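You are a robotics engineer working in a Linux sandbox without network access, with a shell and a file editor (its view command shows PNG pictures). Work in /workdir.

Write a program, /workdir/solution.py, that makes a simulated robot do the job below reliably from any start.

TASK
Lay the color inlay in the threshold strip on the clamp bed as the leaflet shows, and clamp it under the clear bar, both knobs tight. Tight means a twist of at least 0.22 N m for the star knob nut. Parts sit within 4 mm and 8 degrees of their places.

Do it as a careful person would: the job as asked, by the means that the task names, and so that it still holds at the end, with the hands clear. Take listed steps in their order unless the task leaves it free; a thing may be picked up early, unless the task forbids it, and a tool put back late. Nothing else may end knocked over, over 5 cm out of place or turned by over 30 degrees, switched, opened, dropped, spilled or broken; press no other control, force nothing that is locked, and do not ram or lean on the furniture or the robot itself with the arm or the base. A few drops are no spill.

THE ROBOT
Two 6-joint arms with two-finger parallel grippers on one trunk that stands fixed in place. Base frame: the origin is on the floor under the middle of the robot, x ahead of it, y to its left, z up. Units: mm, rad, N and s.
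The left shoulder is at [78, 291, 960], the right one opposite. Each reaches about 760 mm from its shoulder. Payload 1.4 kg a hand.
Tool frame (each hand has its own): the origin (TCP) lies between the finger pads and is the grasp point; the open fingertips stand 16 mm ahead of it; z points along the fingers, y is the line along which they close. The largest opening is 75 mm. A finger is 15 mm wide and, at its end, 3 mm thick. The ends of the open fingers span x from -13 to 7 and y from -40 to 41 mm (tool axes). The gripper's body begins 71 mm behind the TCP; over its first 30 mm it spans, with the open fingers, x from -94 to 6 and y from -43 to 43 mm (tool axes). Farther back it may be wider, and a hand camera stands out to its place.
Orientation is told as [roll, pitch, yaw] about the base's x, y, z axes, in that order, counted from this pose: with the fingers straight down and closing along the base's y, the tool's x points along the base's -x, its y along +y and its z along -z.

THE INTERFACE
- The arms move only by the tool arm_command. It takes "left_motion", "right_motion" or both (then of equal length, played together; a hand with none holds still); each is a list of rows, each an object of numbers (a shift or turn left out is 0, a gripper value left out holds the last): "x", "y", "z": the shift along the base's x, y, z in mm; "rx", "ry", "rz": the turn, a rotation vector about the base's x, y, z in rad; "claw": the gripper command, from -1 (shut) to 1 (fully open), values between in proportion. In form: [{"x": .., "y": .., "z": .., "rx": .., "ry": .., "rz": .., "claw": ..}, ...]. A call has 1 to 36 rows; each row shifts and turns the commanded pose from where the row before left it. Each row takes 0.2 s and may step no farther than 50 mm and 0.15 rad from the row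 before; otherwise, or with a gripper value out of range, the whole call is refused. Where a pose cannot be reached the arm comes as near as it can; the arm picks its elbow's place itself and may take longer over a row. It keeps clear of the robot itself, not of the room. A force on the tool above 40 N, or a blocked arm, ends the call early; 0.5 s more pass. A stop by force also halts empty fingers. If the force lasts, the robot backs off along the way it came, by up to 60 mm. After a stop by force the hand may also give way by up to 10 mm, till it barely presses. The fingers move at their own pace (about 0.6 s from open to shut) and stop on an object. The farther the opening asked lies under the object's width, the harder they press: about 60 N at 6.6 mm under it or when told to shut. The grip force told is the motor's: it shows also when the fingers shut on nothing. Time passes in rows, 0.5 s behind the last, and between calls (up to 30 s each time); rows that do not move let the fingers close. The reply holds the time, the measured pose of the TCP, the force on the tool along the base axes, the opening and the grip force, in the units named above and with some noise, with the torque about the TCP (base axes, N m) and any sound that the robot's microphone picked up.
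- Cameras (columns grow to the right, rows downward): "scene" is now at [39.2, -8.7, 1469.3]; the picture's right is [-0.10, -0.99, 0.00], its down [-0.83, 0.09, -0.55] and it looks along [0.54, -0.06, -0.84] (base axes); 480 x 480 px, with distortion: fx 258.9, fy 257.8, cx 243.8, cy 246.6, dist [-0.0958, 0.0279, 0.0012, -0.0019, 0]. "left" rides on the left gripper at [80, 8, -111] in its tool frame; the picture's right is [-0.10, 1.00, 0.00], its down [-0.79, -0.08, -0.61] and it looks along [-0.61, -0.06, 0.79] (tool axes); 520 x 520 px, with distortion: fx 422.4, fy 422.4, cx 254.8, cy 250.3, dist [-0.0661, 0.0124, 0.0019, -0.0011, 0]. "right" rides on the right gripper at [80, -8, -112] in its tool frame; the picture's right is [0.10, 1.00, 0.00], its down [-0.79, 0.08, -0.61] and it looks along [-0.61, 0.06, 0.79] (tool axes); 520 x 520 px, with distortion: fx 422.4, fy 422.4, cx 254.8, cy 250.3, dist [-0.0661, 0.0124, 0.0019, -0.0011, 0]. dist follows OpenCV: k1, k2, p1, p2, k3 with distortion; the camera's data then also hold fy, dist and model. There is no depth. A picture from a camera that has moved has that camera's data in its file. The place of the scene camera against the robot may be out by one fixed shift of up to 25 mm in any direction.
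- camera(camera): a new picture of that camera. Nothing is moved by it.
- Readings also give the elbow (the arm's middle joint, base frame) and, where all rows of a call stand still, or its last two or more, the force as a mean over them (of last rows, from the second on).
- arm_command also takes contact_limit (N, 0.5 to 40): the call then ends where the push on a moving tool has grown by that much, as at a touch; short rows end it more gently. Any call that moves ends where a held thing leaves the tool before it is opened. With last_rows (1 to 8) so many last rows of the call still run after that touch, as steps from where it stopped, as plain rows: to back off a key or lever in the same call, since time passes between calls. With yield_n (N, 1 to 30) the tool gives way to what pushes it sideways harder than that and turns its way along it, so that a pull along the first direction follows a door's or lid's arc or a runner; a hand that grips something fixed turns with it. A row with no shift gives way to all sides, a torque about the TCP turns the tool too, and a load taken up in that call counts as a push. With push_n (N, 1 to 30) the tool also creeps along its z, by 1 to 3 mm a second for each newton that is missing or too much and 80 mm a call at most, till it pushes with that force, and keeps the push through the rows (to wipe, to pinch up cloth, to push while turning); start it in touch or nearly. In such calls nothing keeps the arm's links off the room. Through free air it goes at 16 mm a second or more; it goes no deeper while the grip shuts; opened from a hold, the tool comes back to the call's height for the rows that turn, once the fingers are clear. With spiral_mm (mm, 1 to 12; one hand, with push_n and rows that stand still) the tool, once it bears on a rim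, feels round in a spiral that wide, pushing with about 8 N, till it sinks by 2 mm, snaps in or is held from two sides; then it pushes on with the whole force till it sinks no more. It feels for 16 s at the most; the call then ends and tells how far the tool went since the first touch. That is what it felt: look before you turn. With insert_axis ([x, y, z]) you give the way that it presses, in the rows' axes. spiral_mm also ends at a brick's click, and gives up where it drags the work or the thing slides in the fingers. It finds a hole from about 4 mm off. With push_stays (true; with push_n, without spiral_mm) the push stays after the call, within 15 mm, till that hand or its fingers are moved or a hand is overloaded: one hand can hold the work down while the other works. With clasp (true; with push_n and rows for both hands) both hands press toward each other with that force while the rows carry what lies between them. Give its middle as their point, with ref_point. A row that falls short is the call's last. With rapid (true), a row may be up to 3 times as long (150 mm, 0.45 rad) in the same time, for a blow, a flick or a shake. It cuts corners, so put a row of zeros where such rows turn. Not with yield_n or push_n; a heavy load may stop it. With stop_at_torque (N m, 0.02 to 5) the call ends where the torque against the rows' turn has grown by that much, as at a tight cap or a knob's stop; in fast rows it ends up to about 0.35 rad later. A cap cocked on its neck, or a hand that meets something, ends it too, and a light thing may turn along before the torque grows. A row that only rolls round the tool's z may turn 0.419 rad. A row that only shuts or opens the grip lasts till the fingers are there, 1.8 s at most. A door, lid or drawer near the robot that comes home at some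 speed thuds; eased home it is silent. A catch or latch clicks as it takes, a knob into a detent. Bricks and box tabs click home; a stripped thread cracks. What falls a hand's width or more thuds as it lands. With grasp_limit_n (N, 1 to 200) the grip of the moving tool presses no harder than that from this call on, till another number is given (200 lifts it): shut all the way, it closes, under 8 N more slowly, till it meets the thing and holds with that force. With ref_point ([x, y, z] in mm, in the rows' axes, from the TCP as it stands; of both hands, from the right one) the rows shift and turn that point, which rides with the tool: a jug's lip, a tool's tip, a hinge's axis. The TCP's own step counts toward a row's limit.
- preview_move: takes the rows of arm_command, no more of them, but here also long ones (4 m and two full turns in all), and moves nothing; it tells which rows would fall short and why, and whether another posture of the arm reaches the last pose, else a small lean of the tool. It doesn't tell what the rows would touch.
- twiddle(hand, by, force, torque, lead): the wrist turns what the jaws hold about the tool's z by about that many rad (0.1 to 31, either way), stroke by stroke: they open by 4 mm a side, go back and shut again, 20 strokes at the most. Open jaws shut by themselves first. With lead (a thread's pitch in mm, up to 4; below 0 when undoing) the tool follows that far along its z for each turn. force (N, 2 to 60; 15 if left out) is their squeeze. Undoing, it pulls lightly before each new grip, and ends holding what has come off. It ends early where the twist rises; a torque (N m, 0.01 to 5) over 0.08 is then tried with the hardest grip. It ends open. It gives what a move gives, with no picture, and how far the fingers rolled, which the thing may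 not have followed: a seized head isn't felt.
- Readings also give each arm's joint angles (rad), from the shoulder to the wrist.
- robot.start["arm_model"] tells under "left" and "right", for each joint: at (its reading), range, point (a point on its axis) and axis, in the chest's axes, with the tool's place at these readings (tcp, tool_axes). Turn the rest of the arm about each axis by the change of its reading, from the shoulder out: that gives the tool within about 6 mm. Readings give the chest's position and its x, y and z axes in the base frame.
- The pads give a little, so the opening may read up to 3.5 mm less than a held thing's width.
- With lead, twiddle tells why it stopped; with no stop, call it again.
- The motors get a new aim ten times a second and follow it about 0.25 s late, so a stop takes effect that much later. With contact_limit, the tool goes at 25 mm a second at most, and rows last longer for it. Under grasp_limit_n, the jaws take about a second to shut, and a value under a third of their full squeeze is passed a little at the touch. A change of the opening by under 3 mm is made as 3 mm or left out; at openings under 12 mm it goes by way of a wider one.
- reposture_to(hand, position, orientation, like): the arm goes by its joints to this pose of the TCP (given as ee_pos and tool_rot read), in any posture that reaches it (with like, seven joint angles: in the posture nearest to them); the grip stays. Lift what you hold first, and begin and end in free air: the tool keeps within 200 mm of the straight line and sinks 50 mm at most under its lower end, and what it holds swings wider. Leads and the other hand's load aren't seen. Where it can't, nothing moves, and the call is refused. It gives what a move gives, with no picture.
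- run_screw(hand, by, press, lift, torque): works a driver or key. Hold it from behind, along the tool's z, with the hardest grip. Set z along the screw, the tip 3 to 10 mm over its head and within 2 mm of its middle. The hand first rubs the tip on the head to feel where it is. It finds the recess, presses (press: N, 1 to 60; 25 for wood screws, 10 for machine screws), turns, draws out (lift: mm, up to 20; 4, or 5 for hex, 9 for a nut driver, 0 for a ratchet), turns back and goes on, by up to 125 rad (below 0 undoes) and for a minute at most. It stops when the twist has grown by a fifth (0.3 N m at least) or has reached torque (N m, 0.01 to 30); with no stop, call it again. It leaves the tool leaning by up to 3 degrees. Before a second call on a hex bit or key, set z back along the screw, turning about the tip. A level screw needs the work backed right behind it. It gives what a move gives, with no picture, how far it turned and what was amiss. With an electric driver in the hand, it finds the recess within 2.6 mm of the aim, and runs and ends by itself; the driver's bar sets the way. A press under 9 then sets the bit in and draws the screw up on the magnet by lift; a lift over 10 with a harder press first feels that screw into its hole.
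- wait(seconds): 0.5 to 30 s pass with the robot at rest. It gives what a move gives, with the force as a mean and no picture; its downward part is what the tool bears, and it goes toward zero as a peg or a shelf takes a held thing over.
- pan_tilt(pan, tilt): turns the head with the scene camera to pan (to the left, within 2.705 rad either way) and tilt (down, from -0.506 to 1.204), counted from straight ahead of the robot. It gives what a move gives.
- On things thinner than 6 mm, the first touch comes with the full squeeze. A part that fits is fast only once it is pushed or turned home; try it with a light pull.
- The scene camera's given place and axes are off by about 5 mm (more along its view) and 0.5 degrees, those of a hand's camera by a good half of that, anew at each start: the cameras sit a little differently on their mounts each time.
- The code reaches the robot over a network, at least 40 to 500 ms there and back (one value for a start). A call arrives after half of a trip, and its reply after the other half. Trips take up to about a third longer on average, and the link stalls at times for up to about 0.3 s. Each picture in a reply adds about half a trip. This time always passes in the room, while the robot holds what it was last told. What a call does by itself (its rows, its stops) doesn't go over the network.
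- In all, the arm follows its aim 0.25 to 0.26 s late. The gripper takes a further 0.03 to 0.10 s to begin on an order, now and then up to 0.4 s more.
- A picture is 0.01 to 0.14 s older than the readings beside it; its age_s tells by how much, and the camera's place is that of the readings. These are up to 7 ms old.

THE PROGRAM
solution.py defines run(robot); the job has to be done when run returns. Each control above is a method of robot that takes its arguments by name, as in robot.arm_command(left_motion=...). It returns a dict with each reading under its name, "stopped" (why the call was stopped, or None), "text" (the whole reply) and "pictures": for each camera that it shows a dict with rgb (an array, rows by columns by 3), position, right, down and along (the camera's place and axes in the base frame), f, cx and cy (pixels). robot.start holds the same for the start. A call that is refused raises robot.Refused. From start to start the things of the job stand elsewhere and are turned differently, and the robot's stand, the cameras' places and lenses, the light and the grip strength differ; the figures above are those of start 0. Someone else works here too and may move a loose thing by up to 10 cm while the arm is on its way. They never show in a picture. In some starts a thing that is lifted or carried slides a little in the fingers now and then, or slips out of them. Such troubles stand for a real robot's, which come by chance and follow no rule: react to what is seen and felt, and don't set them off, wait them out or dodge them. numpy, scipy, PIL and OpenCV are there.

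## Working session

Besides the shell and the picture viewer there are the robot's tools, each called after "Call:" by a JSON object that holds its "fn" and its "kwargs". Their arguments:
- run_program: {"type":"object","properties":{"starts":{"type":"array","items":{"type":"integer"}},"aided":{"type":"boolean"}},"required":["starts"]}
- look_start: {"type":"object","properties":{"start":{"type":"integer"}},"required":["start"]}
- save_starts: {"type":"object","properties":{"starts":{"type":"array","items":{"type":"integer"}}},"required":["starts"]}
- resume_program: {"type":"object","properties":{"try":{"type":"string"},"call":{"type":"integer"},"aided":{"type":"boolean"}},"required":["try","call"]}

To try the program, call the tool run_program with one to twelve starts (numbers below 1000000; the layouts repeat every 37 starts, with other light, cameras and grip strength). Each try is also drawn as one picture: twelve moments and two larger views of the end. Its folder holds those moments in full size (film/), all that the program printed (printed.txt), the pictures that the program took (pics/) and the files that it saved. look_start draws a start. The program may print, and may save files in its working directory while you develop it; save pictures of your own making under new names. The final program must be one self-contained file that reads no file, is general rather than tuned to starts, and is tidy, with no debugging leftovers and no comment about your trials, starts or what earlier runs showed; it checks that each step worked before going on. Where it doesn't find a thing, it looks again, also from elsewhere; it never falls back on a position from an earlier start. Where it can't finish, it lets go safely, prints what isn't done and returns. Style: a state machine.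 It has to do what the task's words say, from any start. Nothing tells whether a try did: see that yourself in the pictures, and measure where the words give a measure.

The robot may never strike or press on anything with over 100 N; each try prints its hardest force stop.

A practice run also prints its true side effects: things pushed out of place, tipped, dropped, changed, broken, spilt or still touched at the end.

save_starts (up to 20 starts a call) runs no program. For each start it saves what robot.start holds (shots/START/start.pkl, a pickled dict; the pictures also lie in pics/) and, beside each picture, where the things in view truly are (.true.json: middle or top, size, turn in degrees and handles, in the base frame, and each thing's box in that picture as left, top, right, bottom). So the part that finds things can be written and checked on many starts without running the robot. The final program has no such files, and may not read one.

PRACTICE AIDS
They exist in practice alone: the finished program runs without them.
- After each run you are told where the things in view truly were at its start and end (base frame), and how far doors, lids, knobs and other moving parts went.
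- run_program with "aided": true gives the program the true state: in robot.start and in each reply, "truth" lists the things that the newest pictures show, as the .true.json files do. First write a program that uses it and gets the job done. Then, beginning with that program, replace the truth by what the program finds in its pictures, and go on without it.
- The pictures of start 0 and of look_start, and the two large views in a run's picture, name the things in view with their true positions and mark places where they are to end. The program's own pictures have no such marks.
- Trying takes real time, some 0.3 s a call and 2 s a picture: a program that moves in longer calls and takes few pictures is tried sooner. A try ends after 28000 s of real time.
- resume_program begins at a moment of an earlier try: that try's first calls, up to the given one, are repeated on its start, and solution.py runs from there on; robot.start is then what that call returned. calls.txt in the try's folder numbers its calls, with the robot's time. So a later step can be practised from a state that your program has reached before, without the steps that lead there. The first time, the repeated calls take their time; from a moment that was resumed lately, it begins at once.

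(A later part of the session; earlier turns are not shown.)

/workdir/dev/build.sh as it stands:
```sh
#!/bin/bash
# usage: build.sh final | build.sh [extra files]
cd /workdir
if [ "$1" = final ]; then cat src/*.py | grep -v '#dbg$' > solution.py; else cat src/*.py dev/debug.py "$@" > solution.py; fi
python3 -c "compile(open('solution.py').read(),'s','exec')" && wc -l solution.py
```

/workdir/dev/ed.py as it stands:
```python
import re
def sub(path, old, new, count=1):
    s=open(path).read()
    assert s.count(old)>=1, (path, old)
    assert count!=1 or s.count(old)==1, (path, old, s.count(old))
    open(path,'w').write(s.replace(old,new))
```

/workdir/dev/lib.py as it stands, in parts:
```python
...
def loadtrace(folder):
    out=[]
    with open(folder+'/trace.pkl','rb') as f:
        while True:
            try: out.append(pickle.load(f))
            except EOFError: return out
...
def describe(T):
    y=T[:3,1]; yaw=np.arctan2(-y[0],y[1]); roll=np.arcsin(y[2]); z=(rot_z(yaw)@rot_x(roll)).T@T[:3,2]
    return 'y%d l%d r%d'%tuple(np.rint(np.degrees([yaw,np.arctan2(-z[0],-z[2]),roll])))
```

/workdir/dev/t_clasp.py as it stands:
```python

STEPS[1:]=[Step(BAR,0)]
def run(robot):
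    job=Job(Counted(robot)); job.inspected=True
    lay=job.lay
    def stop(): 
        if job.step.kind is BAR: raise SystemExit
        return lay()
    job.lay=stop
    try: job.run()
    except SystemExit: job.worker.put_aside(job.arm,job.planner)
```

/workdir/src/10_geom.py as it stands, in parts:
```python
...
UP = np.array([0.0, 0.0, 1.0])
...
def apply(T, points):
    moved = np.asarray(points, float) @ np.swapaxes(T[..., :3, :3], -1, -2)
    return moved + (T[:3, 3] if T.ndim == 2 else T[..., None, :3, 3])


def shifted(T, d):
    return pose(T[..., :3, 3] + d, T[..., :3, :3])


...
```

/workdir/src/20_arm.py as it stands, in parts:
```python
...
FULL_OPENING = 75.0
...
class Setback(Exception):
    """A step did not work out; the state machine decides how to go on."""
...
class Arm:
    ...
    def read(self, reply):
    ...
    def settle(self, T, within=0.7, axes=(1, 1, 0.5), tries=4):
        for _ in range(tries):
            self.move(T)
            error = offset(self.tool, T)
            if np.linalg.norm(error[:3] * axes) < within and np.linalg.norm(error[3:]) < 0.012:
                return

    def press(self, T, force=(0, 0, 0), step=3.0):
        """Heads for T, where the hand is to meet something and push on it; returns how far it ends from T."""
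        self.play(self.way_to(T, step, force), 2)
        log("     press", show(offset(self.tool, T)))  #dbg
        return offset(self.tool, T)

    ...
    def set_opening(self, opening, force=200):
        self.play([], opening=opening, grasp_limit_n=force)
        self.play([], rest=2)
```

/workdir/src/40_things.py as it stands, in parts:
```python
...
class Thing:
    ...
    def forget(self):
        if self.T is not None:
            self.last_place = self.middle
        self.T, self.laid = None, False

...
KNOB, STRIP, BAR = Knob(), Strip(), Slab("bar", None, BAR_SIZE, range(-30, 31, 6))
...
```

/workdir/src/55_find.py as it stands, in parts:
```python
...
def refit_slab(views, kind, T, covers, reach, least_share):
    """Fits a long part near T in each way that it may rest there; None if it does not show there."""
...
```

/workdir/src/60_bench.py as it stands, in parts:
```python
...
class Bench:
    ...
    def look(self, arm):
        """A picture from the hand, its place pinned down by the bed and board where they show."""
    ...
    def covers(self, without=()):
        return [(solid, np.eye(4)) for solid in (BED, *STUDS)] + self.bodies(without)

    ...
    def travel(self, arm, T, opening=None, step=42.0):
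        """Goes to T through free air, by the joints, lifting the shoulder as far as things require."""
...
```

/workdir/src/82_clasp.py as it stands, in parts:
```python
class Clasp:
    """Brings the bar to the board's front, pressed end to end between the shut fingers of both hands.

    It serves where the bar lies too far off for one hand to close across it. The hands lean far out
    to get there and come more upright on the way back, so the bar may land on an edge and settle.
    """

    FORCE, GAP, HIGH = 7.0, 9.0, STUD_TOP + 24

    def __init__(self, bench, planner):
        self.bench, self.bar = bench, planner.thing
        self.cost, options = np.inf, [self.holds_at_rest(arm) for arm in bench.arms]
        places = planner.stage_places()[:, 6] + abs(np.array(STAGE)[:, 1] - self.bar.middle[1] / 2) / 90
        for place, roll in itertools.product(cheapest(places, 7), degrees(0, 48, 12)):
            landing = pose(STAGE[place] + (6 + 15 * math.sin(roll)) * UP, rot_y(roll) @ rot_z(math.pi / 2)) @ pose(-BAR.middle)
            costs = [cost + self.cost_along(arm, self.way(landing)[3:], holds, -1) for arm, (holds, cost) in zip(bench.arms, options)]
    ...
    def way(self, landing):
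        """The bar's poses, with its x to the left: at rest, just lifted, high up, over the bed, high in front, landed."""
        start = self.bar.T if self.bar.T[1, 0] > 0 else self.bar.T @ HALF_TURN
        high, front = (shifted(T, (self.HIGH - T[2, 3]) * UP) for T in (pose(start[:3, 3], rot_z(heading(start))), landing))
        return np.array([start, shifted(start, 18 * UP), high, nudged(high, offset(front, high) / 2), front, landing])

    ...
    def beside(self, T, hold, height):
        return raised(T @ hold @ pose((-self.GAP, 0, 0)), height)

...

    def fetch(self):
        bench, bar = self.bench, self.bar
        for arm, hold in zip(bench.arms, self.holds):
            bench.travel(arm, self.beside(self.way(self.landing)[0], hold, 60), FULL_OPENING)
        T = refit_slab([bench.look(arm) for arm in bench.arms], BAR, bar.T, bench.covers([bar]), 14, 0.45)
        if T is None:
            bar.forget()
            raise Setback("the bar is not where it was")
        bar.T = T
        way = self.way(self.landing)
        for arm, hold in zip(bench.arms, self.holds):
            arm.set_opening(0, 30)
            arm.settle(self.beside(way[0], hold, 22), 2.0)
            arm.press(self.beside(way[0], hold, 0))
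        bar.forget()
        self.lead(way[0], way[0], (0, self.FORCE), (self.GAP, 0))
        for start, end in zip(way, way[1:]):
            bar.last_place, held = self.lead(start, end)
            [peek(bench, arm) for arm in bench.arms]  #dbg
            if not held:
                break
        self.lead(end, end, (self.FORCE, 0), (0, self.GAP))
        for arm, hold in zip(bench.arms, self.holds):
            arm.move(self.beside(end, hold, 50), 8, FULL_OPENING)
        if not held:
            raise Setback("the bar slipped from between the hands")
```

View /tmp/m.png

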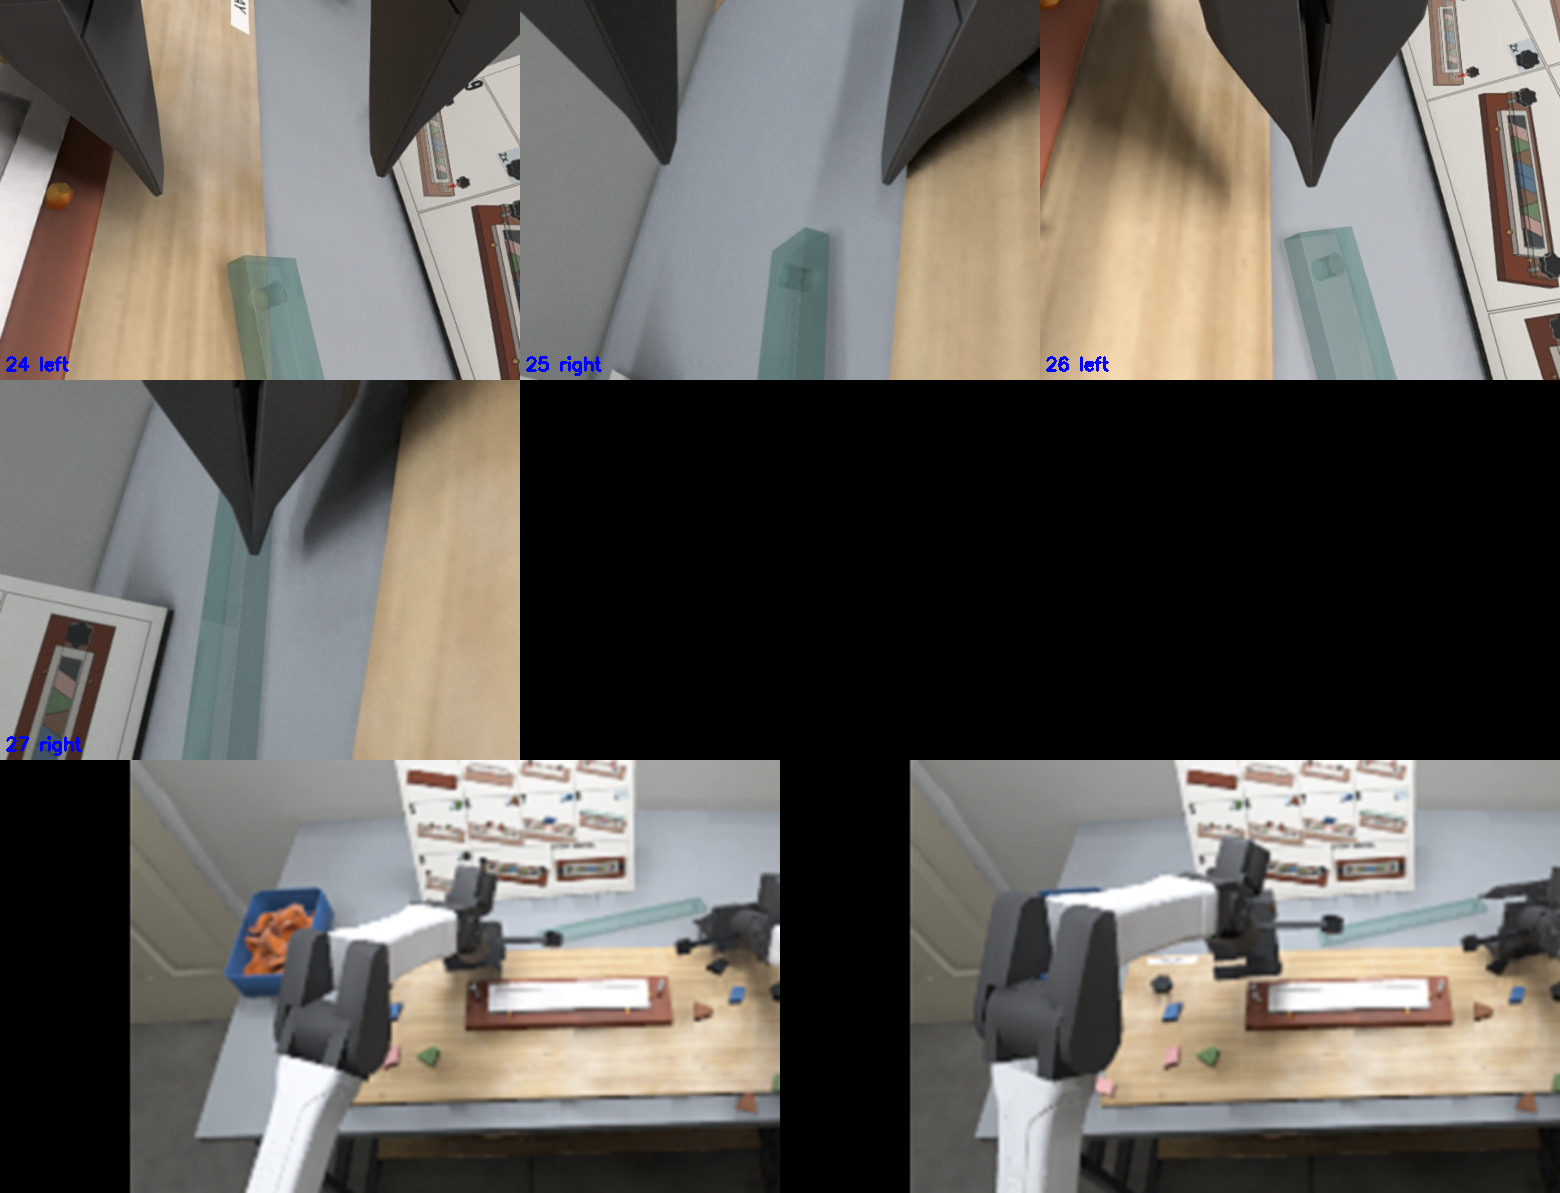

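```bash
cd /workdir && python3 - <<'E'
import cv2, numpy as np
f=[cv2.imread(f'/workdir/runs/027_start7/film/{n}.png') for n in ('00_0s','07_156s','08_184s','09_218s')]
b=[cv2.resize(x[60:200,220:480],(780,420),interpolation=cv2.INTER_CUBIC) for x in f]
cv2.imwrite('/tmp/m.png',np.vstack([np.hstack(b[:2]),np.hstack(b[2:])]))
exec(open('/workdir/dev/lib.py').read())
tr=loadtrace('runs/027_start7')
for d in tr:
    if 63<=d['call']<=82: print(d['call'],d['name'],d['tool'][:3,3],describe(d['tool']),'tip',apply(d['tool'],17*UP),'F',d['F'],'op',round(d['opening'],1),'q',np.round(d['q'],2).tolist())
E
ls runs/027_start7; cat dev/snap.py; python3 dev/snap.py 027_start7
```

```text
63 left [ 91.  100.4 224.7] y94 l5 r-50 tip [104.  100.  213.7] F [-5.3  2.2 -1.5] op 75.0 q [0.35, 0.7, 1.23, 0.34, 1.8, 1.88]
64 left [ 83.5 106.7  71.4] y94 l0 r-37 tip [ 93.7 107.4  57.8] F [ 0.4  0.5 -0.3] op 75.0 q [0.35, 0.96, 1.22, 0.33, 1.81, 1.94]
65 right [ 149.9 -249.6   45.2] y-80 l4 r57 tip [ 163.7 -246.2   35.9] F [-0.3  1.1  0.5] op 74.7 q [-0.09, 1.13, 1.28, -0.27, 1.3, 1.44]
68 left [ 83.3 106.9  68.3] y94 l-1 r-37 tip [ 93.4 107.8  54.7] F [1.2 0.  0.2] op 0.0 q [0.35, 0.96, 1.22, 0.33, 1.81, 1.94]
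69 left [ 83.2 107.   68.2] y94 l-1 r-36 tip [ 93.3 107.9  54.5] F [ 0.6 -0.1  0.3] op 0.0 q [0.35, 0.96, 1.21, 0.34, 1.81, 1.94]
70 left [105.3 112.4  36. ] y95 l-1 r-37 tip [115.6 113.5  22.5] F [-0.1 -0.5  1. ] op 0.0 q [0.33, 1.09, 1.1, 0.3, 1.81, 1.93]
71 left [117.3 115.3  15.9] y95 l-1 r-37 tip [127.4 116.4   2.2] F [-1.6 -0.5  0.9] op 0.0 q [0.32, 1.19, 0.99, 0.33, 1.8, 1.93]
72 right [ 148.8 -251.4   41.6] y-80 l3 r56 tip [ 162.6 -247.9   32.3] F [ 0.1 -0.5 -0.4] op 0.0 q [-0.09, 1.14, 1.28, -0.26, 1.3, 1.43]
73 right [ 148.7 -251.3   41.4] y-80 l3 r56 tip [ 162.5 -247.9   32.1] F [-0.8 -0.1  0.2] op 0.0 q [-0.09, 1.14, 1.28, -0.26, 1.3, 1.43]
74 right [ 181.5 -249.8   18.4] y-79 l3 r57 tip [ 195.4 -246.4    9.2] F [-2.3  0.9  1. ] op 0.0 q [-0.08, 1.33, 0.98, -0.18, 1.3, 1.43]
75 right [ 182.2 -247.3   17.6] y-79 l3 r57 tip [ 196.1 -243.9    8.5] F [-1.6  0.1  1.1] op 0.0 q [-0.07, 1.33, 0.98, -0.18, 1.31, 1.43]
76 right [ 199.9 -244.5    5.9] y-79 l3 r58 tip [ 213.9 -241.1   -3.2] F [-2.5  1.   0.4] op 0.0 q [-0.07, 1.47, 0.73, -0.08, 1.31, 1.44]
77 left [117.8  56.1  36.6] y94 l7 r-39 tip [128.6  54.6  23.6] F [-0.4  0.4  2. ] op 0.0 q [0.38, 1.21, 0.93, 0.29, 1.71, 1.94]
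77 right [ 181.5 -177.6    3.7] y-77 l10 r57 tip [ 194.4 -171.5   -5.5] F [-0.6 -0.6 -0.2] op 0.0 q [0.01, 1.46, 0.77, -0.08, 1.21, 1.45]
78 left [115.5  54.3  47.4] y93 l7 r-39 tip [126.2  52.7  34.3] F [-0.4  0.4 -0.2] op 0.0 q [0.38, 1.18, 0.93, 0.31, 1.7, 1.93]
78 right [ 179.  -175.5   16.7] y-77 l11 r56 tip [ 191.8 -169.3    7.4] F [ 1.5 -1.1 -0.9] op 0.0 q [0.01, 1.42, 0.8, -0.04, 1.21, 1.45]
81 left [114.6 110.5  29.4] y94 l0 r-36 tip [124.7 111.3  15.7] F [ 1.4 -0.3 -1.6] op 0.0 q [0.32, 1.16, 0.99, 0.35, 1.79, 1.92]
81 right [ 199.3 -238.5   23.1] y-79 l4 r57 tip [ 213.1 -234.8   14. ] F [-1.5  0.9  1.2] op 0.0 q [-0.06, 1.43, 0.75, -0.04, 1.3, 1.44]
82 left [ 87.4 115.3  69.4] y95 l-1 r-36 tip [ 97.4 116.4  55.7] F [1.2 0.8 0. ] op 75.0 q [0.34, 0.97, 1.2, 0.35, 1.81, 1.94]
calls.txt
dbg.txt
film
film.png
pics
printed.txt
snaps.pkl
solution.py
trace.pkl
views.pkl
# usage: snap.py RUN CALL -> dev/_snap.py (SNAP blob + run that resumes the job); without CALL lists snapshots
import pickle,sys,zlib,base64
S=[]
with open('/workdir/runs/'+sys.argv[1]+'/snaps.pkl','rb') as f:
    while True:
        try: S.append(pickle.load(f))
        except EOFError: break
if len(sys.argv)<3: print([(n,d['state'],d['step']) for n,d in S])
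else:
    s=[x for x in S if x[0]==int(sys.argv[2])][0]
    open('/workdir/dev/_snap.py','w').write('\nSNAP=%r\ndef run(robot):\n    job,state=restore(robot,SNAP); job.run(state)\n'%base64.b64encode(zlib.compress(pickle.dumps(s))))
[(32, 'CHOOSE', None), (32, 'FIND', 0), (32, 'TAKE', 0), (44, 'LAY', 0), (62, 'CHOOSE', 0), (62, 'FIND', 1), (62, 'FETCH', 1), (83, 'RECOVER', 1), (95, 'CHOOSE', 1), (95, 'FIND', 1), (99, 'FETCH', 1), (99, 'TAKE', 1), (99, 'RECOVER', 1), (101, 'CHOOSE', 1), (101, 'FIND', 1), (101, 'FETCH', 1), (101, 'TAKE', 1), (101, 'RECOVER', 1), (103, 'CHOOSE', 1), (103, 'FIND', 1), (103, 'FETCH', 1), (103, 'TAKE', 1), (103, 'RECOVER', 1), (105, 'CHOOSE', 1), (105, 'FIND', 1), (105, 'FETCH', 1), (105, 'TAKE', 1), (105, 'RECOVER', 1), (107, 'CHOOSE', 1), (107, 'FIND', 1), (107, 'FETCH', 1), (107, 'TAKE', 1), (107, 'RECOVER', 1), (109, 'CHOOSE', 1), (109, 'FIND', 1), (109, 'FETCH', 1), (109, 'TAKE', 1), (109, 'RECOVER', 1), (111, 'CHOOSE', 1), (111, 'FIND', 1), (111, 'FETCH', 1), (111, 'TAKE', 1), (111, 'RECOVER', 1), (113, 'CHOOSE', 1), (113, 'FIND', 1), (113, 'FETCH', 1), (113, 'TAKE', 1), (113, 'RECOVER', 1)]
```

View /tmp/m.png

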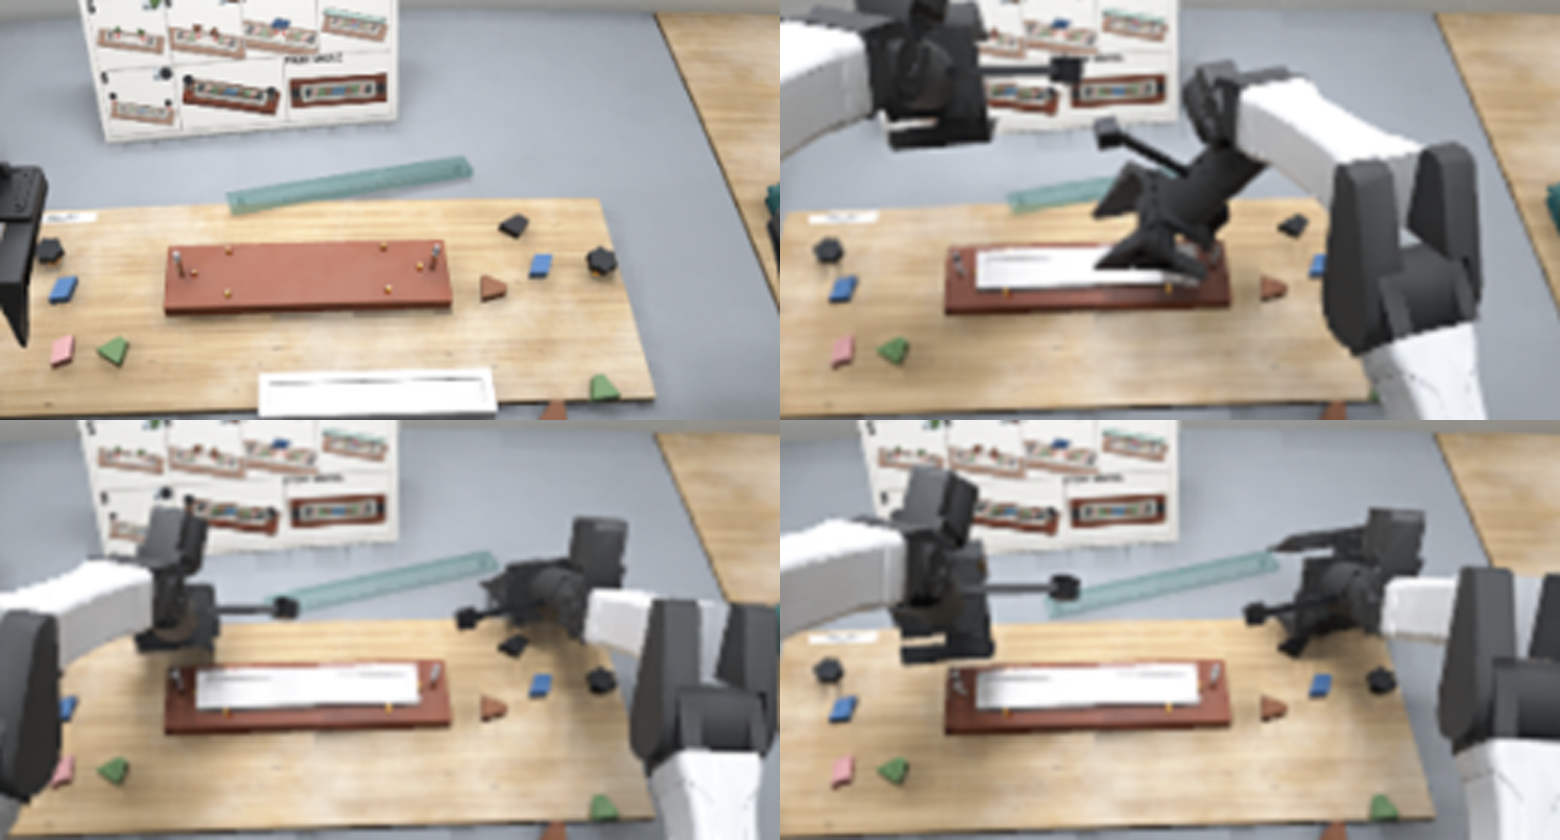

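```bash
cd /workdir && python3 - <<'E'
exec(open('dev/ed.py').read())
sub('src/82_clasp.py','''    def fetch(self):
        bench, bar = self.bench, self.bar
        for arm, hold in zip(bench.arms, self.holds):
            bench.travel(arm, self.beside(self.way(self.landing)[0], hold, 60), FULL_OPENING)
        T = refit_slab([bench.look(arm) for arm in bench.arms], BAR, bar.T, bench.covers([bar]), 14, 0.45)
        if T is None:
            bar.forget()
            raise Setback("the bar is not where it was")
        bar.T = T
        way = self.way(self.landing)
        for arm, hold in zip(bench.arms, self.holds):
            arm.set_opening(0, 30)
            arm.settle(self.beside(way[0], hold, 22), 2.0)
            arm.press(self.beside(way[0], hold, 0))
        bar.forget()
''','''    def way_as_seen(self):
        bench, bar = self.bench, self.bar
        T = refit_slab([bench.look(arm) for arm in bench.arms], BAR, bar.T, bench.covers([bar]), 14, 0.45)
        bar.forget()
        if T is None:
            raise Setback("the bar is not where it was")
        bar.T = T
        return self.way(self.landing)

    def fetch(self):
        bench, bar = self.bench, self.bar
        for arm, hold in zip(bench.arms, self.holds):
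            bench.travel(arm, self.beside(self.way(self.landing)[0], hold, 60), FULL_OPENING)
        way = self.way_as_seen()
        for arm, hold in zip(bench.arms, self.holds):
            arm.set_opening(0, 30)
            arm.settle(self.beside(way[0], hold, 22), 2.0)
            arm.press(self.beside(way[0], hold, 0))
        way = self.way_as_seen()
        bar.forget()
''')
sub('src/82_clasp.py','STUD_TOP + 24','STUD_TOP + 32')
sub('src/82_clasp.py','shifted(start, 18 * UP)','shifted(start, 25 * UP)')
E
dev/build.sh dev/t_clasp.py
```

```text
2435 solution.py
```

Call:
{"fn": "run_program", "kwargs": {"starts": [0,10,9,12], "aided": true}}

```text
start 0: the program ran to its end; ended at 307 s after 120 calls; force stops 0; side effects: none; picture: runs/028_start0/film.png
truly, at the start (base frame, mm): grooved threshold strip middle [418.0, -133.0, 758.0], turned 84.0 degrees; blue inlay piece middle [563.0, 237.0, 758.0], turned 37.0 degrees; blue inlay piece middle [561.0, -391.0, 758.0], turned -163.0 degrees; brown inlay piece middle [637.0, -390.0, 758.0], turned -166.0 degrees; brown inlay piece middle [374.0, -341.0, 750.0], turned 48.0 degrees; green inlay piece middle [467.0, -441.0, 758.0], turned 116.0 degrees; green inlay piece middle [408.0, 228.0, 758.0], turned -170.0 degrees; pink inlay piece middle [644.0, 197.0, 758.0], turned -41.0 degrees; pink inlay piece middle [418.0, 326.0, 758.0], turned 1.0 degrees; black inlay piece middle [481.0, 302.0, 758.0], turned -128.0 degrees; black inlay piece middle [498.0, -344.0, 758.0], turned -97.0 degrees; clear pressure bar middle [721.0, -102.0, 755.0], turned 106.0 degrees; star knob nut middle [433.0, 172.0, 763.0], turned -160.0 degrees; star knob nut middle [601.0, -285.0, 763.0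], turned -172.0 degrees; inlay parts board middle [547.0, -70.0, 746.0], turned -90.0 degrees; inlay clamp bed middle [567.0, -70.0, 782.0], turned -90.0 degrees
truly, at the end (base frame, mm): grooved threshold strip middle [568.0, -70.0, 778.0], turned 90.0 degrees; blue inlay piece middle [563.0, 237.0, 758.0], turned 37.0 degrees; blue inlay piece middle [561.0, -391.0, 758.0], turned -163.0 degrees; brown inlay piece middle [637.0, -390.0, 758.0], turned -166.0 degrees; brown inlay piece middle [373.0, -341.0, 750.0], turned 48.0 degrees; green inlay piece middle [467.0, -441.0, 758.0], turned 116.0 degrees; green inlay piece middle [408.0, 228.0, 758.0], turned -170.0 degrees; pink inlay piece middle [644.0, 197.0, 758.0], turned -41.0 degrees; pink inlay piece middle [418.0, 326.0, 758.0], turned 1.0 degrees; black inlay piece middle [481.0, 302.0, 758.0], turned -128.0 degrees; black inlay piece middle [498.0, -344.0, 758.0], turned -97.0 degrees; clear pressure bar middle [733.0, -104.0, 754.0], turned 109.0 degrees; star knob nut middle [433.0, 172.0, 763.0], turned -160.0 degrees; star knob nut middle [601.0, -285.0, 763.0], turned -172.0 degrees
Not done: laying a bar, tightening the knobs (no grip on the bar is in reach).

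start 10: the program ran to its end; ended at 477 s after 213 calls; force stops 0; side effects: none; picture: runs/028_start10/film.png
truly, at the start (base frame, mm): grooved threshold strip middle [452.0, -20.0, 758.0], turned -90.0 degrees; blue inlay piece middle [381.0, -411.0, 752.0], turned 38.0 degrees; brown inlay piece middle [416.0, -292.0, 758.0], turned 12.0 degrees; brown inlay piece middle [563.0, -347.0, 758.0], turned -117.0 degrees; green inlay piece middle [425.0, -220.0, 758.0], turned 163.0 degrees; green inlay piece middle [604.0, 277.0, 758.0], turned -134.0 degrees; pink inlay piece middle [491.0, 348.0, 758.0], turned -49.0 degrees; pink inlay piece middle [429.0, 324.0, 758.0], turned -101.0 degrees; black inlay piece middle [426.0, 210.0, 758.0], turned -118.0 degrees; black inlay piece middle [521.0, -445.0, 746.0], turned -170.0 degrees; clear pressure bar middle [726.0, -6.0, 755.0], turned 105.0 degrees; star knob nut middle [601.0, 205.0, 763.0], turned -102.0 degrees; star knob nut middle [568.0, -265.0, 763.0], turned 110.0 degrees; inlay parts board middle [547.0, -20.0, 746.0], turned -90.0 degrees; inlay clamp bed middle [567.0, -20.0, 782.0], turned -90.0 degrees
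truly, at the end (base frame, mm): grooved threshold strip middle [567.0, -20.0, 778.0], turned -90.0 degrees; blue inlay piece middle [573.0, 377.0, 758.0], turned 104.0 degrees; blue inlay piece middle [381.0, -411.0, 752.0], turned 37.0 degrees; brown inlay piece middle [416.0, -292.0, 758.0], turned 12.0 degrees; brown inlay piece middle [563.0, -347.0, 758.0], turned -117.0 degrees; green inlay piece middle [425.0, -220.0, 758.0], turned 163.0 degrees; green inlay piece middle [604.0, 277.0, 758.0], turned -134.0 degrees; pink inlay piece middle [491.0, 348.0, 758.0], turned -49.0 degrees; pink inlay piece middle [429.0, 324.0, 758.0], turned -101.0 degrees; black inlay piece middle [426.0, 210.0, 758.0], turned -118.0 degrees; black inlay piece middle [521.0, -445.0, 746.0], turned -170.0 degrees; clear pressure bar middle [469.0, -157.0, 758.0], turned -77.0 degrees; star knob nut middle [601.0, 205.0, 763.0], turned -102.0 degrees; inlay parts board middle [547.0, -20.0, 746.0], turned -90.0 degrees; inlay clamp bed middle [567.0, -20.0, 782.0], turned -90.0 degrees

start 9: the program ran to its end; ended at 349 s after 173 calls; force stops 0; side effects: none; picture: runs/028_start9/film.png
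truly, at the start (base frame, mm): grooved threshold strip middle [432.0, -58.0, 758.0], turned -80.0 degrees; blue inlay piece middle [574.0, 330.0, 758.0], turned -115.0 degrees; blue inlay piece middle [543.0, -324.0, 758.0], turned 3.0 degrees; brown inlay piece middle [612.0, -340.0, 758.0], turned 84.0 degrees; brown inlay piece middle [372.0, -395.0, 751.0], turned 107.0 degrees; green inlay piece middle [473.0, -398.0, 758.0], turned 121.0 degrees; green inlay piece middle [431.0, 317.0, 758.0], turned 180.0 degrees; pink inlay piece middle [445.0, 392.0, 754.0], turned 29.0 degrees; pink inlay piece middle [660.0, 315.0, 758.0], turned -128.0 degrees; black inlay piece middle [619.0, 243.0, 758.0], turned -127.0 degrees; black inlay piece middle [437.0, -312.0, 758.0], turned -86.0 degrees; clear pressure bar middle [703.0, -180.0, 758.0], turned -104.0 degrees; star knob nut middle [438.0, 243.0, 763.0], turned -67.0 degrees; star knob nut middle [448.0, -249.0, 763.0], turned 6.0 degrees; inlay parts board middle [547.0, -20.0, 746.0], turned -90.0 degrees; inlay clamp bed middle [567.0, -20.0, 782.0], turned -90.0 degrees
truly, at the end (base frame, mm): grooved threshold strip middle [567.0, -21.0, 778.0], turned -90.0 degrees; blue inlay piece middle [574.0, 330.0, 758.0], turned -115.0 degrees; blue inlay piece middle [543.0, -324.0, 758.0], turned 3.0 degrees; brown inlay piece middle [612.0, -340.0, 758.0], turned 83.0 degrees; brown inlay piece middle [372.0, -395.0, 751.0], turned 107.0 degrees; green inlay piece middle [473.0, -398.0, 758.0], turned 121.0 degrees; green inlay piece middle [431.0, 317.0, 758.0], turned 180.0 degrees; pink inlay piece middle [445.0, 392.0, 754.0], turned 29.0 degrees; pink inlay piece middle [660.0, 315.0, 758.0],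 turned -128.0 degrees; black inlay piece middle [619.0, 243.0, 758.0], turned -127.0 degrees; black inlay piece middle [437.0, -312.0, 758.0], turned -86.0 degrees; clear pressure bar middle [714.0, -181.0, 755.0], turned -99.0 degrees; star knob nut middle [438.0, 243.0, 763.0], turned -67.0 degrees; star knob nut middle [448.0, -249.0, 763.0], turned 6.0 degrees
Not done: laying a bar, tightening the knobs (the right arm does not reach there).

start 12: the program ran to its end; ended at 333 s after 156 calls; force stops 0; side effects: none; picture: runs/028_start12/film.png
truly, at the start (base frame, mm): grooved threshold strip middle [452.0, -70.0, 758.0], turned -90.0 degrees; blue inlay piece middle [420.0, 288.0, 758.0], turned -120.0 degrees; blue inlay piece middle [395.0, -277.0, 758.0], turned -142.0 degrees; brown inlay piece middle [432.0, -485.0, 746.0], turned -59.0 degrees; brown inlay piece middle [512.0, -371.0, 758.0], turned -25.0 degrees; green inlay piece middle [517.0, -293.0, 758.0], turned 71.0 degrees; green inlay piece middle [540.0, 286.0, 758.0], turned 97.0 degrees; pink inlay piece middle [438.0, 159.0, 758.0], turned 71.0 degrees; pink inlay piece middle [504.0, 156.0, 758.0], turned -117.0 degrees; black inlay piece middle [488.0, 327.0, 758.0], turned -171.0 degrees; black inlay piece middle [589.0, -303.0, 758.0], turned -38.0 degrees; clear pressure bar middle [710.0, -232.0, 757.0], turned 70.0 degrees; star knob nut middle [462.0, 219.0, 763.0], turned -180.0 degrees; star knob nut middle [521.0, -432.0, 763.0], turned 133.0 degrees; inlay parts board middle [547.0, -70.0, 746.0], turned -90.0 degrees; inlay clamp bed middle [567.0, -70.0, 782.0], turned -90.0 degrees
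truly, at the end (base frame, mm): grooved threshold strip middle [567.0, -70.0, 778.0], turned -90.0 degrees; blue inlay piece middle [420.0, 288.0, 758.0], turned -120.0 degrees; blue inlay piece middle [395.0, -277.0, 758.0], turned -142.0 degrees; brown inlay piece middle [432.0, -485.0, 746.0], turned -59.0 degrees; brown inlay piece middle [512.0, -371.0, 758.0], turned -25.0 degrees; green inlay piece middle [517.0, -293.0, 758.0], turned 71.0 degrees; green inlay piece middle [540.0, 286.0, 758.0], turned 97.0 degrees; pink inlay piece middle [438.0, 159.0, 758.0], turned 71.0 degrees; pink inlay piece middle [504.0, 156.0, 758.0], turned -117.0 degrees; black inlay piece middle [488.0, 327.0, 758.0], turned -171.0 degrees; clear pressure bar middle [447.0, -118.0, 758.0], turned 90.0 degrees; star knob nut middle [462.0, 219.0, 763.0], turned -180.0 degrees; star knob nut middle [521.0, -432.0, 763.0], turned 133.0 degrees; inlay parts board middle [547.0, -70.0, 746.0], turned -90.0 degrees; inlay clamp bed middle [567.0, -70.0, 782.0], turned -90.0 degrees
```

```bash
cd /workdir; for s in 0 10; do echo == $s; grep -v "^     move\|found" runs/028_start$s/dbg.txt | sed -n '/STATE FETCH/,$p' | grep -v "STATE [RCF][EHI][CON]" | cut -c1-200 | head -n 75 | awk '!seen[$0]++'; done
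```

```text
== 0
STATE FETCH ('bar', 0) call 71 t=158
clasp 11.52 [-148.5  -45.    10. ] 36.0 ['y-8 l0 r-53', 'y172 l0 r65']
look 26 left (0.95, 82) at [ 59.4 134.7  78.4] moved [ 0.3 -0.3  0.9 -0.   0.2  0. ]
look 27 right (1.0, 10) at [ 151.7 -213.7   44. ] moved [0. 0. 0. 0. 0. 0.]
  way 2 1.0 88 0.87 [152.4 -31.6  -2.2] 8.54
     press [-2.6  1.9 -5.6  0.4  0.7  0.2]
     press [-0.  -0.5 -0.3 -0.  -0.   0.2]
look 28 left (0.93, 40) at [ 96.2 146.8  13.9] moved [ 0.1 -0.  -0.5  0.   0.1  0. ]
look 29 right (1.0, 12) at [ 196.6 -211.4    5.3] moved [0. 0. 0. 0. 0. 0.]
  way 2 0.98 89 0.48 [153.4 -31.5  -2.6] 8.33
  clasp [-2.1 -3.  -3.4 -0.4  0.7 -0.8] [ 1.6  9.1  5.1  0.7 -1.1  1.5]
  clasp [ -6.3  -2.4 -13.6   0.2   1.8  -0.8] [ -5.1   9.3 -11.3   0.8   1.5   1.3]
  peek 30 [([717.0, -100.0, 763.0], 107.0, 19)]
  peek 31 [([717.0, -100.0, 763.0], 107.0, 19)]
  clasp [ -5.6 -50.3  15.2  -5.7  -2.2  -7.3] [-16.8  63.   -8.2   3.2   2.1  10.1]
  peek 32 [([733.0, -104.0, 754.0], 109.0, 7)]
  peek 33 [([733.0, -104.0, 754.0], 109.0, 7)]
  clasp [-4.2  5.4 -6.7  0.2  0.7 -0.5] [ 2.5 -4.1 -0.5 -0.   0.1  0.4]
SETBACK the bar slipped from between the hands
look 34 right (0.97, 187) at [-19.8 -66.2 215.7] moved [-0.3 -0.5  0.2  0.  -0.1 -0.1]
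slab bar 1.53 1.88 [162. -33.]
  way 2 0.99 252 0.23 [166.2 -34.1  -3.4] 6.83
STATE FETCH ('bar', 0) call 103 t=238
clasp inf
STATE TAKE ('bar', 0) call 103 t=238
SETBACK no grip on the bar is in reach
STATE FETCH ('bar', 0) call 105 t=247
STATE TAKE ('bar', 0) call 105 t=247
STATE FETCH ('bar', 0) call 107 t=255
STATE TAKE ('bar', 0) call 107 t=255
STATE FETCH ('bar', 0) call 109 t=263
STATE TAKE ('bar', 0) call 109 t=263
STATE FETCH ('bar', 0) call 111 t=271
STATE TAKE ('bar', 0) call 111 t=271
STATE FETCH ('bar', 0) call 113 t=278
STATE TAKE ('bar', 0) call 113 t=278
STATE FETCH ('bar', 0) call 115 t=286
STATE TAKE ('bar', 0) call 115 t=286
STATE FETCH ('bar', 0) call 117 t=293
STATE TAKE ('bar', 0) call 117 t=293
STATE RETIRE ('bar', 0) call 119 t=302
== 10
STATE FETCH ('bar', 0) call 71 t=158
clasp 13.73 [-101.5    0.    10. ] 36.0 ['y0 l6 r-38', 'y172 l0 r65']
look 28 left (0.98, 59) at [ 76.3 176.6  78.8] moved [ 0.3 -1.   0.  -0.1 -0.  -0. ]
look 29 right (1.0, 9) at [ 153.3 -168.5   42.6] moved [0. 0. 0. 0. 0. 0.]
  way 2 0.84 77 0.49 [158.9  15.   -3.5] 7.66
     press [-0.2  0.2 -0.4  0.2  0.1  0.4]
     press [-0.3 -0.8  0.1 -0.1  0.1 -0. ]
look 30 left (1.0, 16) at [105.2 191.7  20.1] moved [0. 0. 0. 0. 0. 0.]
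look 31 right (1.0, 12) at [ 202.4 -165.1    5. ] moved [0. 0. 0. 0. 0. 0.]
  way 2 0.82 71 1.58 [157.1  14.6  -3.4] 7.08
  clasp [-0.  -2.6  1.8 -0.6  0.1 -0.3] [-4.   5.3 -4.4  0.5  0.7  1.3]
  clasp [ -5.7 -51.1   8.7  -5.3  -0.8  -5.9] [-21.2  64.3  -0.7   3.3   1.4   9.6]
  peek 32 [([724.0, 9.0, 755.0], 103.0, 9)]
  peek 33 [([724.0, 9.0, 755.0], 103.0, 9)]
  clasp [-4.   2.9 -2.  -0.2  0.2 -0.4] [ 1.7 -4.2  2.7  0.4  0.   0.5]
SETBACK the bar slipped from between the hands
look 34 right (0.97, 207) at [-48.9  -7.  184.7] moved [ 0.3  0.5 -0.8  0.   0.1  0. ]
slab bar 1.46 1.75 [153.  33.]
  way 2 0.99 251 0.8 [157.3  29.3  -3.1] 8.77
STATE FETCH ('bar', 0) call 108 t=243
clasp 10.72 [-101.5    0.    10. ] 36.0 ['y0 l0 r-38', 'y172 l0 r65']
look 35 left (1.0, 55) at [ 82.8 200.9  75.8] moved [ 0.3 -1.  -0.1 -0.2 -0.  -0.2]
look 36 right (1.0, 11) at [ 144.9 -153.3   44.6] moved [0. 0. 0. 0. 0. 0.]
  way 2 1.0 83 0.83 [156.6  29.1  -2.9] 8.75
     press [ 0.1 -0.5  1.4  0.1 -0.2  0.1]
     press [-0.6 -0.  -0.9 -0.  -0.  -0.2]
look 37 left (0.0, 0) at [109.4 205.3  22.7] moved [0. 0. 0. 0. 0. 0.]
look 38 right (0.92, 12) at [ 193.7 -151.7    4.9] moved [0. 0. 0. 0. 0. 0.]
  way 2 1.0 89 0.53 [155.4  28.7  -2.9] 9.25
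  clasp [ 1.7 -3.7  2.5 -0.9 -0.1 -0.7] [-1.6  6.1  1.5  1.  -0.1  1.6]
  clasp [-0.6 -3.4 -4.6 -0.4  0.1 -0.6] [ -9.2   5.8 -16.4   0.3   2.5   1.3]
  peek 39 [([720.0, 9.0, 766.0], 102.0, 11)]
  peek 40 [([720.0, 9.0, 766.0], 102.0, 11)]
  clasp [-2.4 -5.2 -6.1 -0.5  0.9 -0.9] [ -6.1   6.3 -15.4  -0.1   2.3   1.5]
  peek 41 [([720.0, 8.0, 833.0], 103.0, 4)]
  peek 42 [([720.0, 8.0, 833.0], 103.0, 4)]
  clasp [-1.8 -4.5 -3.8 -0.7  0.6 -0.5] [ -6.8   4.6 -10.3   0.1   2.1   1.4]
  peek 43 [([593.0, -7.0, 837.0], 96.0, 21)]
  peek 44 [([593.0, -7.0, 837.0], 96.0, 21)]
  clasp [ -2.7 -36.2   7.8  -6.9  -0.4  -2.5] [-7.  32.9 -0.9  5.   1.5  4.9]
  peek 45 [([461.0, -27.0, 758.0], 86.0, 0)]
  peek 46 [([461.0, -27.0, 758.0], 86.0, 0)]
  clasp [-1.   4.5  0.  -0.4  0.2 -0.6] [ 1.4 -6.1 -0.   0.5  0.2  0.3]
look 47 right (0.82, 241) at [-240.3  -24.3  249. ] moved [-0.3  0.  -0.1 -0.1 -0.1  0. ]
slab bar 1.43 1.48 [-105.   -6.]
  way 0 1.0 238 0.17 [-106.4   -6.7   -0.1] 0.02
STATE TAKE ('bar', 0) call 143 t=320
plan bar left 2.89 y86 l36 r0 [-103.6   32.    23.2] 46.0
look 48 left (0.94, 49) at [-103.1   33.    71.6] moved [-0.9 -0.4  1.5 -0.   0.1 -0.1]
  way 0 0.87 98 0.08 [-106.5   -6.7    0.1] 0.0
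plan bar left 2.9 y86 l36 r0 [-103.6   32.    23.5] 46.0
     press [-0.   0.4  8.2 -0.1 -0.   0.1]
     press [0.1 0.6 8.1 0.  0.2 0.2]
  at grip [0.1 0.8 9.2 0.  0.3 0.1]
  closed 0.0 [0.5 0.6 9.1 0.  0.2 0.2]
SETBACK the grip on the bar missed
STATE TAKE ('bar', 0) call 165 t=363
plan bar right 2.94 y-88 l42 r0 [-108.3  -15.3   22.9] 49.68
look 49 right (1.0, 70) at [-107.5  -20.2   71. ] moved [ 0.2 -1.3  0.6  0.1  0.  -0. ]
  way 0 1.0 121 0.11 [-106.6   -6.8    0.2] 0.02
plan bar right 3.08 y-88 l42 r0 [-108.5  -15.4   22.9] 49.68
     press [ 0.1  0.6  5.6  0.   0.2 -0.1]
     press [-0.   0.8  5.6  0.   0.2 -0.1]
  at grip [-0.   0.9  6.  -0.   0.3 -0. ]
  closed 26.1 [ 0.6  1.2  7.3  0.2  0.7 -0.6]
look 50 right (0.99, 73) at [-111.4  -16.    57.5] moved [-0.2  0.   0.2  0.   0.   0. ]
  held 0.12 6 moved [-0.2  3.3  0.1  0.1 -0.   1. ] opening 26.1
SETBACK the bar does not sit in the hand as it should
     press [-0.7 -0.4 -2.  -0.4 -0.3 -0.2]
stage 3.82 y-75 l42 r-1 [ -95.3 -142.    30.1] 0.0
look 51 right (0.97, 156) at [ -92.1 -140.5   55.1] moved [ 1.  -0.4 -0.5  0.1  0.1  0. ]
     press [-1.3  0.3  1.6  0.1  0.1  0. ]
look 52 right (0.99, 83) at [ -98.  -141.2   71.7] moved [ 0.6 -0.2  0.8  0.1  0.  -0.1]
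  way 0 0.91 109 0.09 [-103.2 -135.9    0.1] 0.02
```

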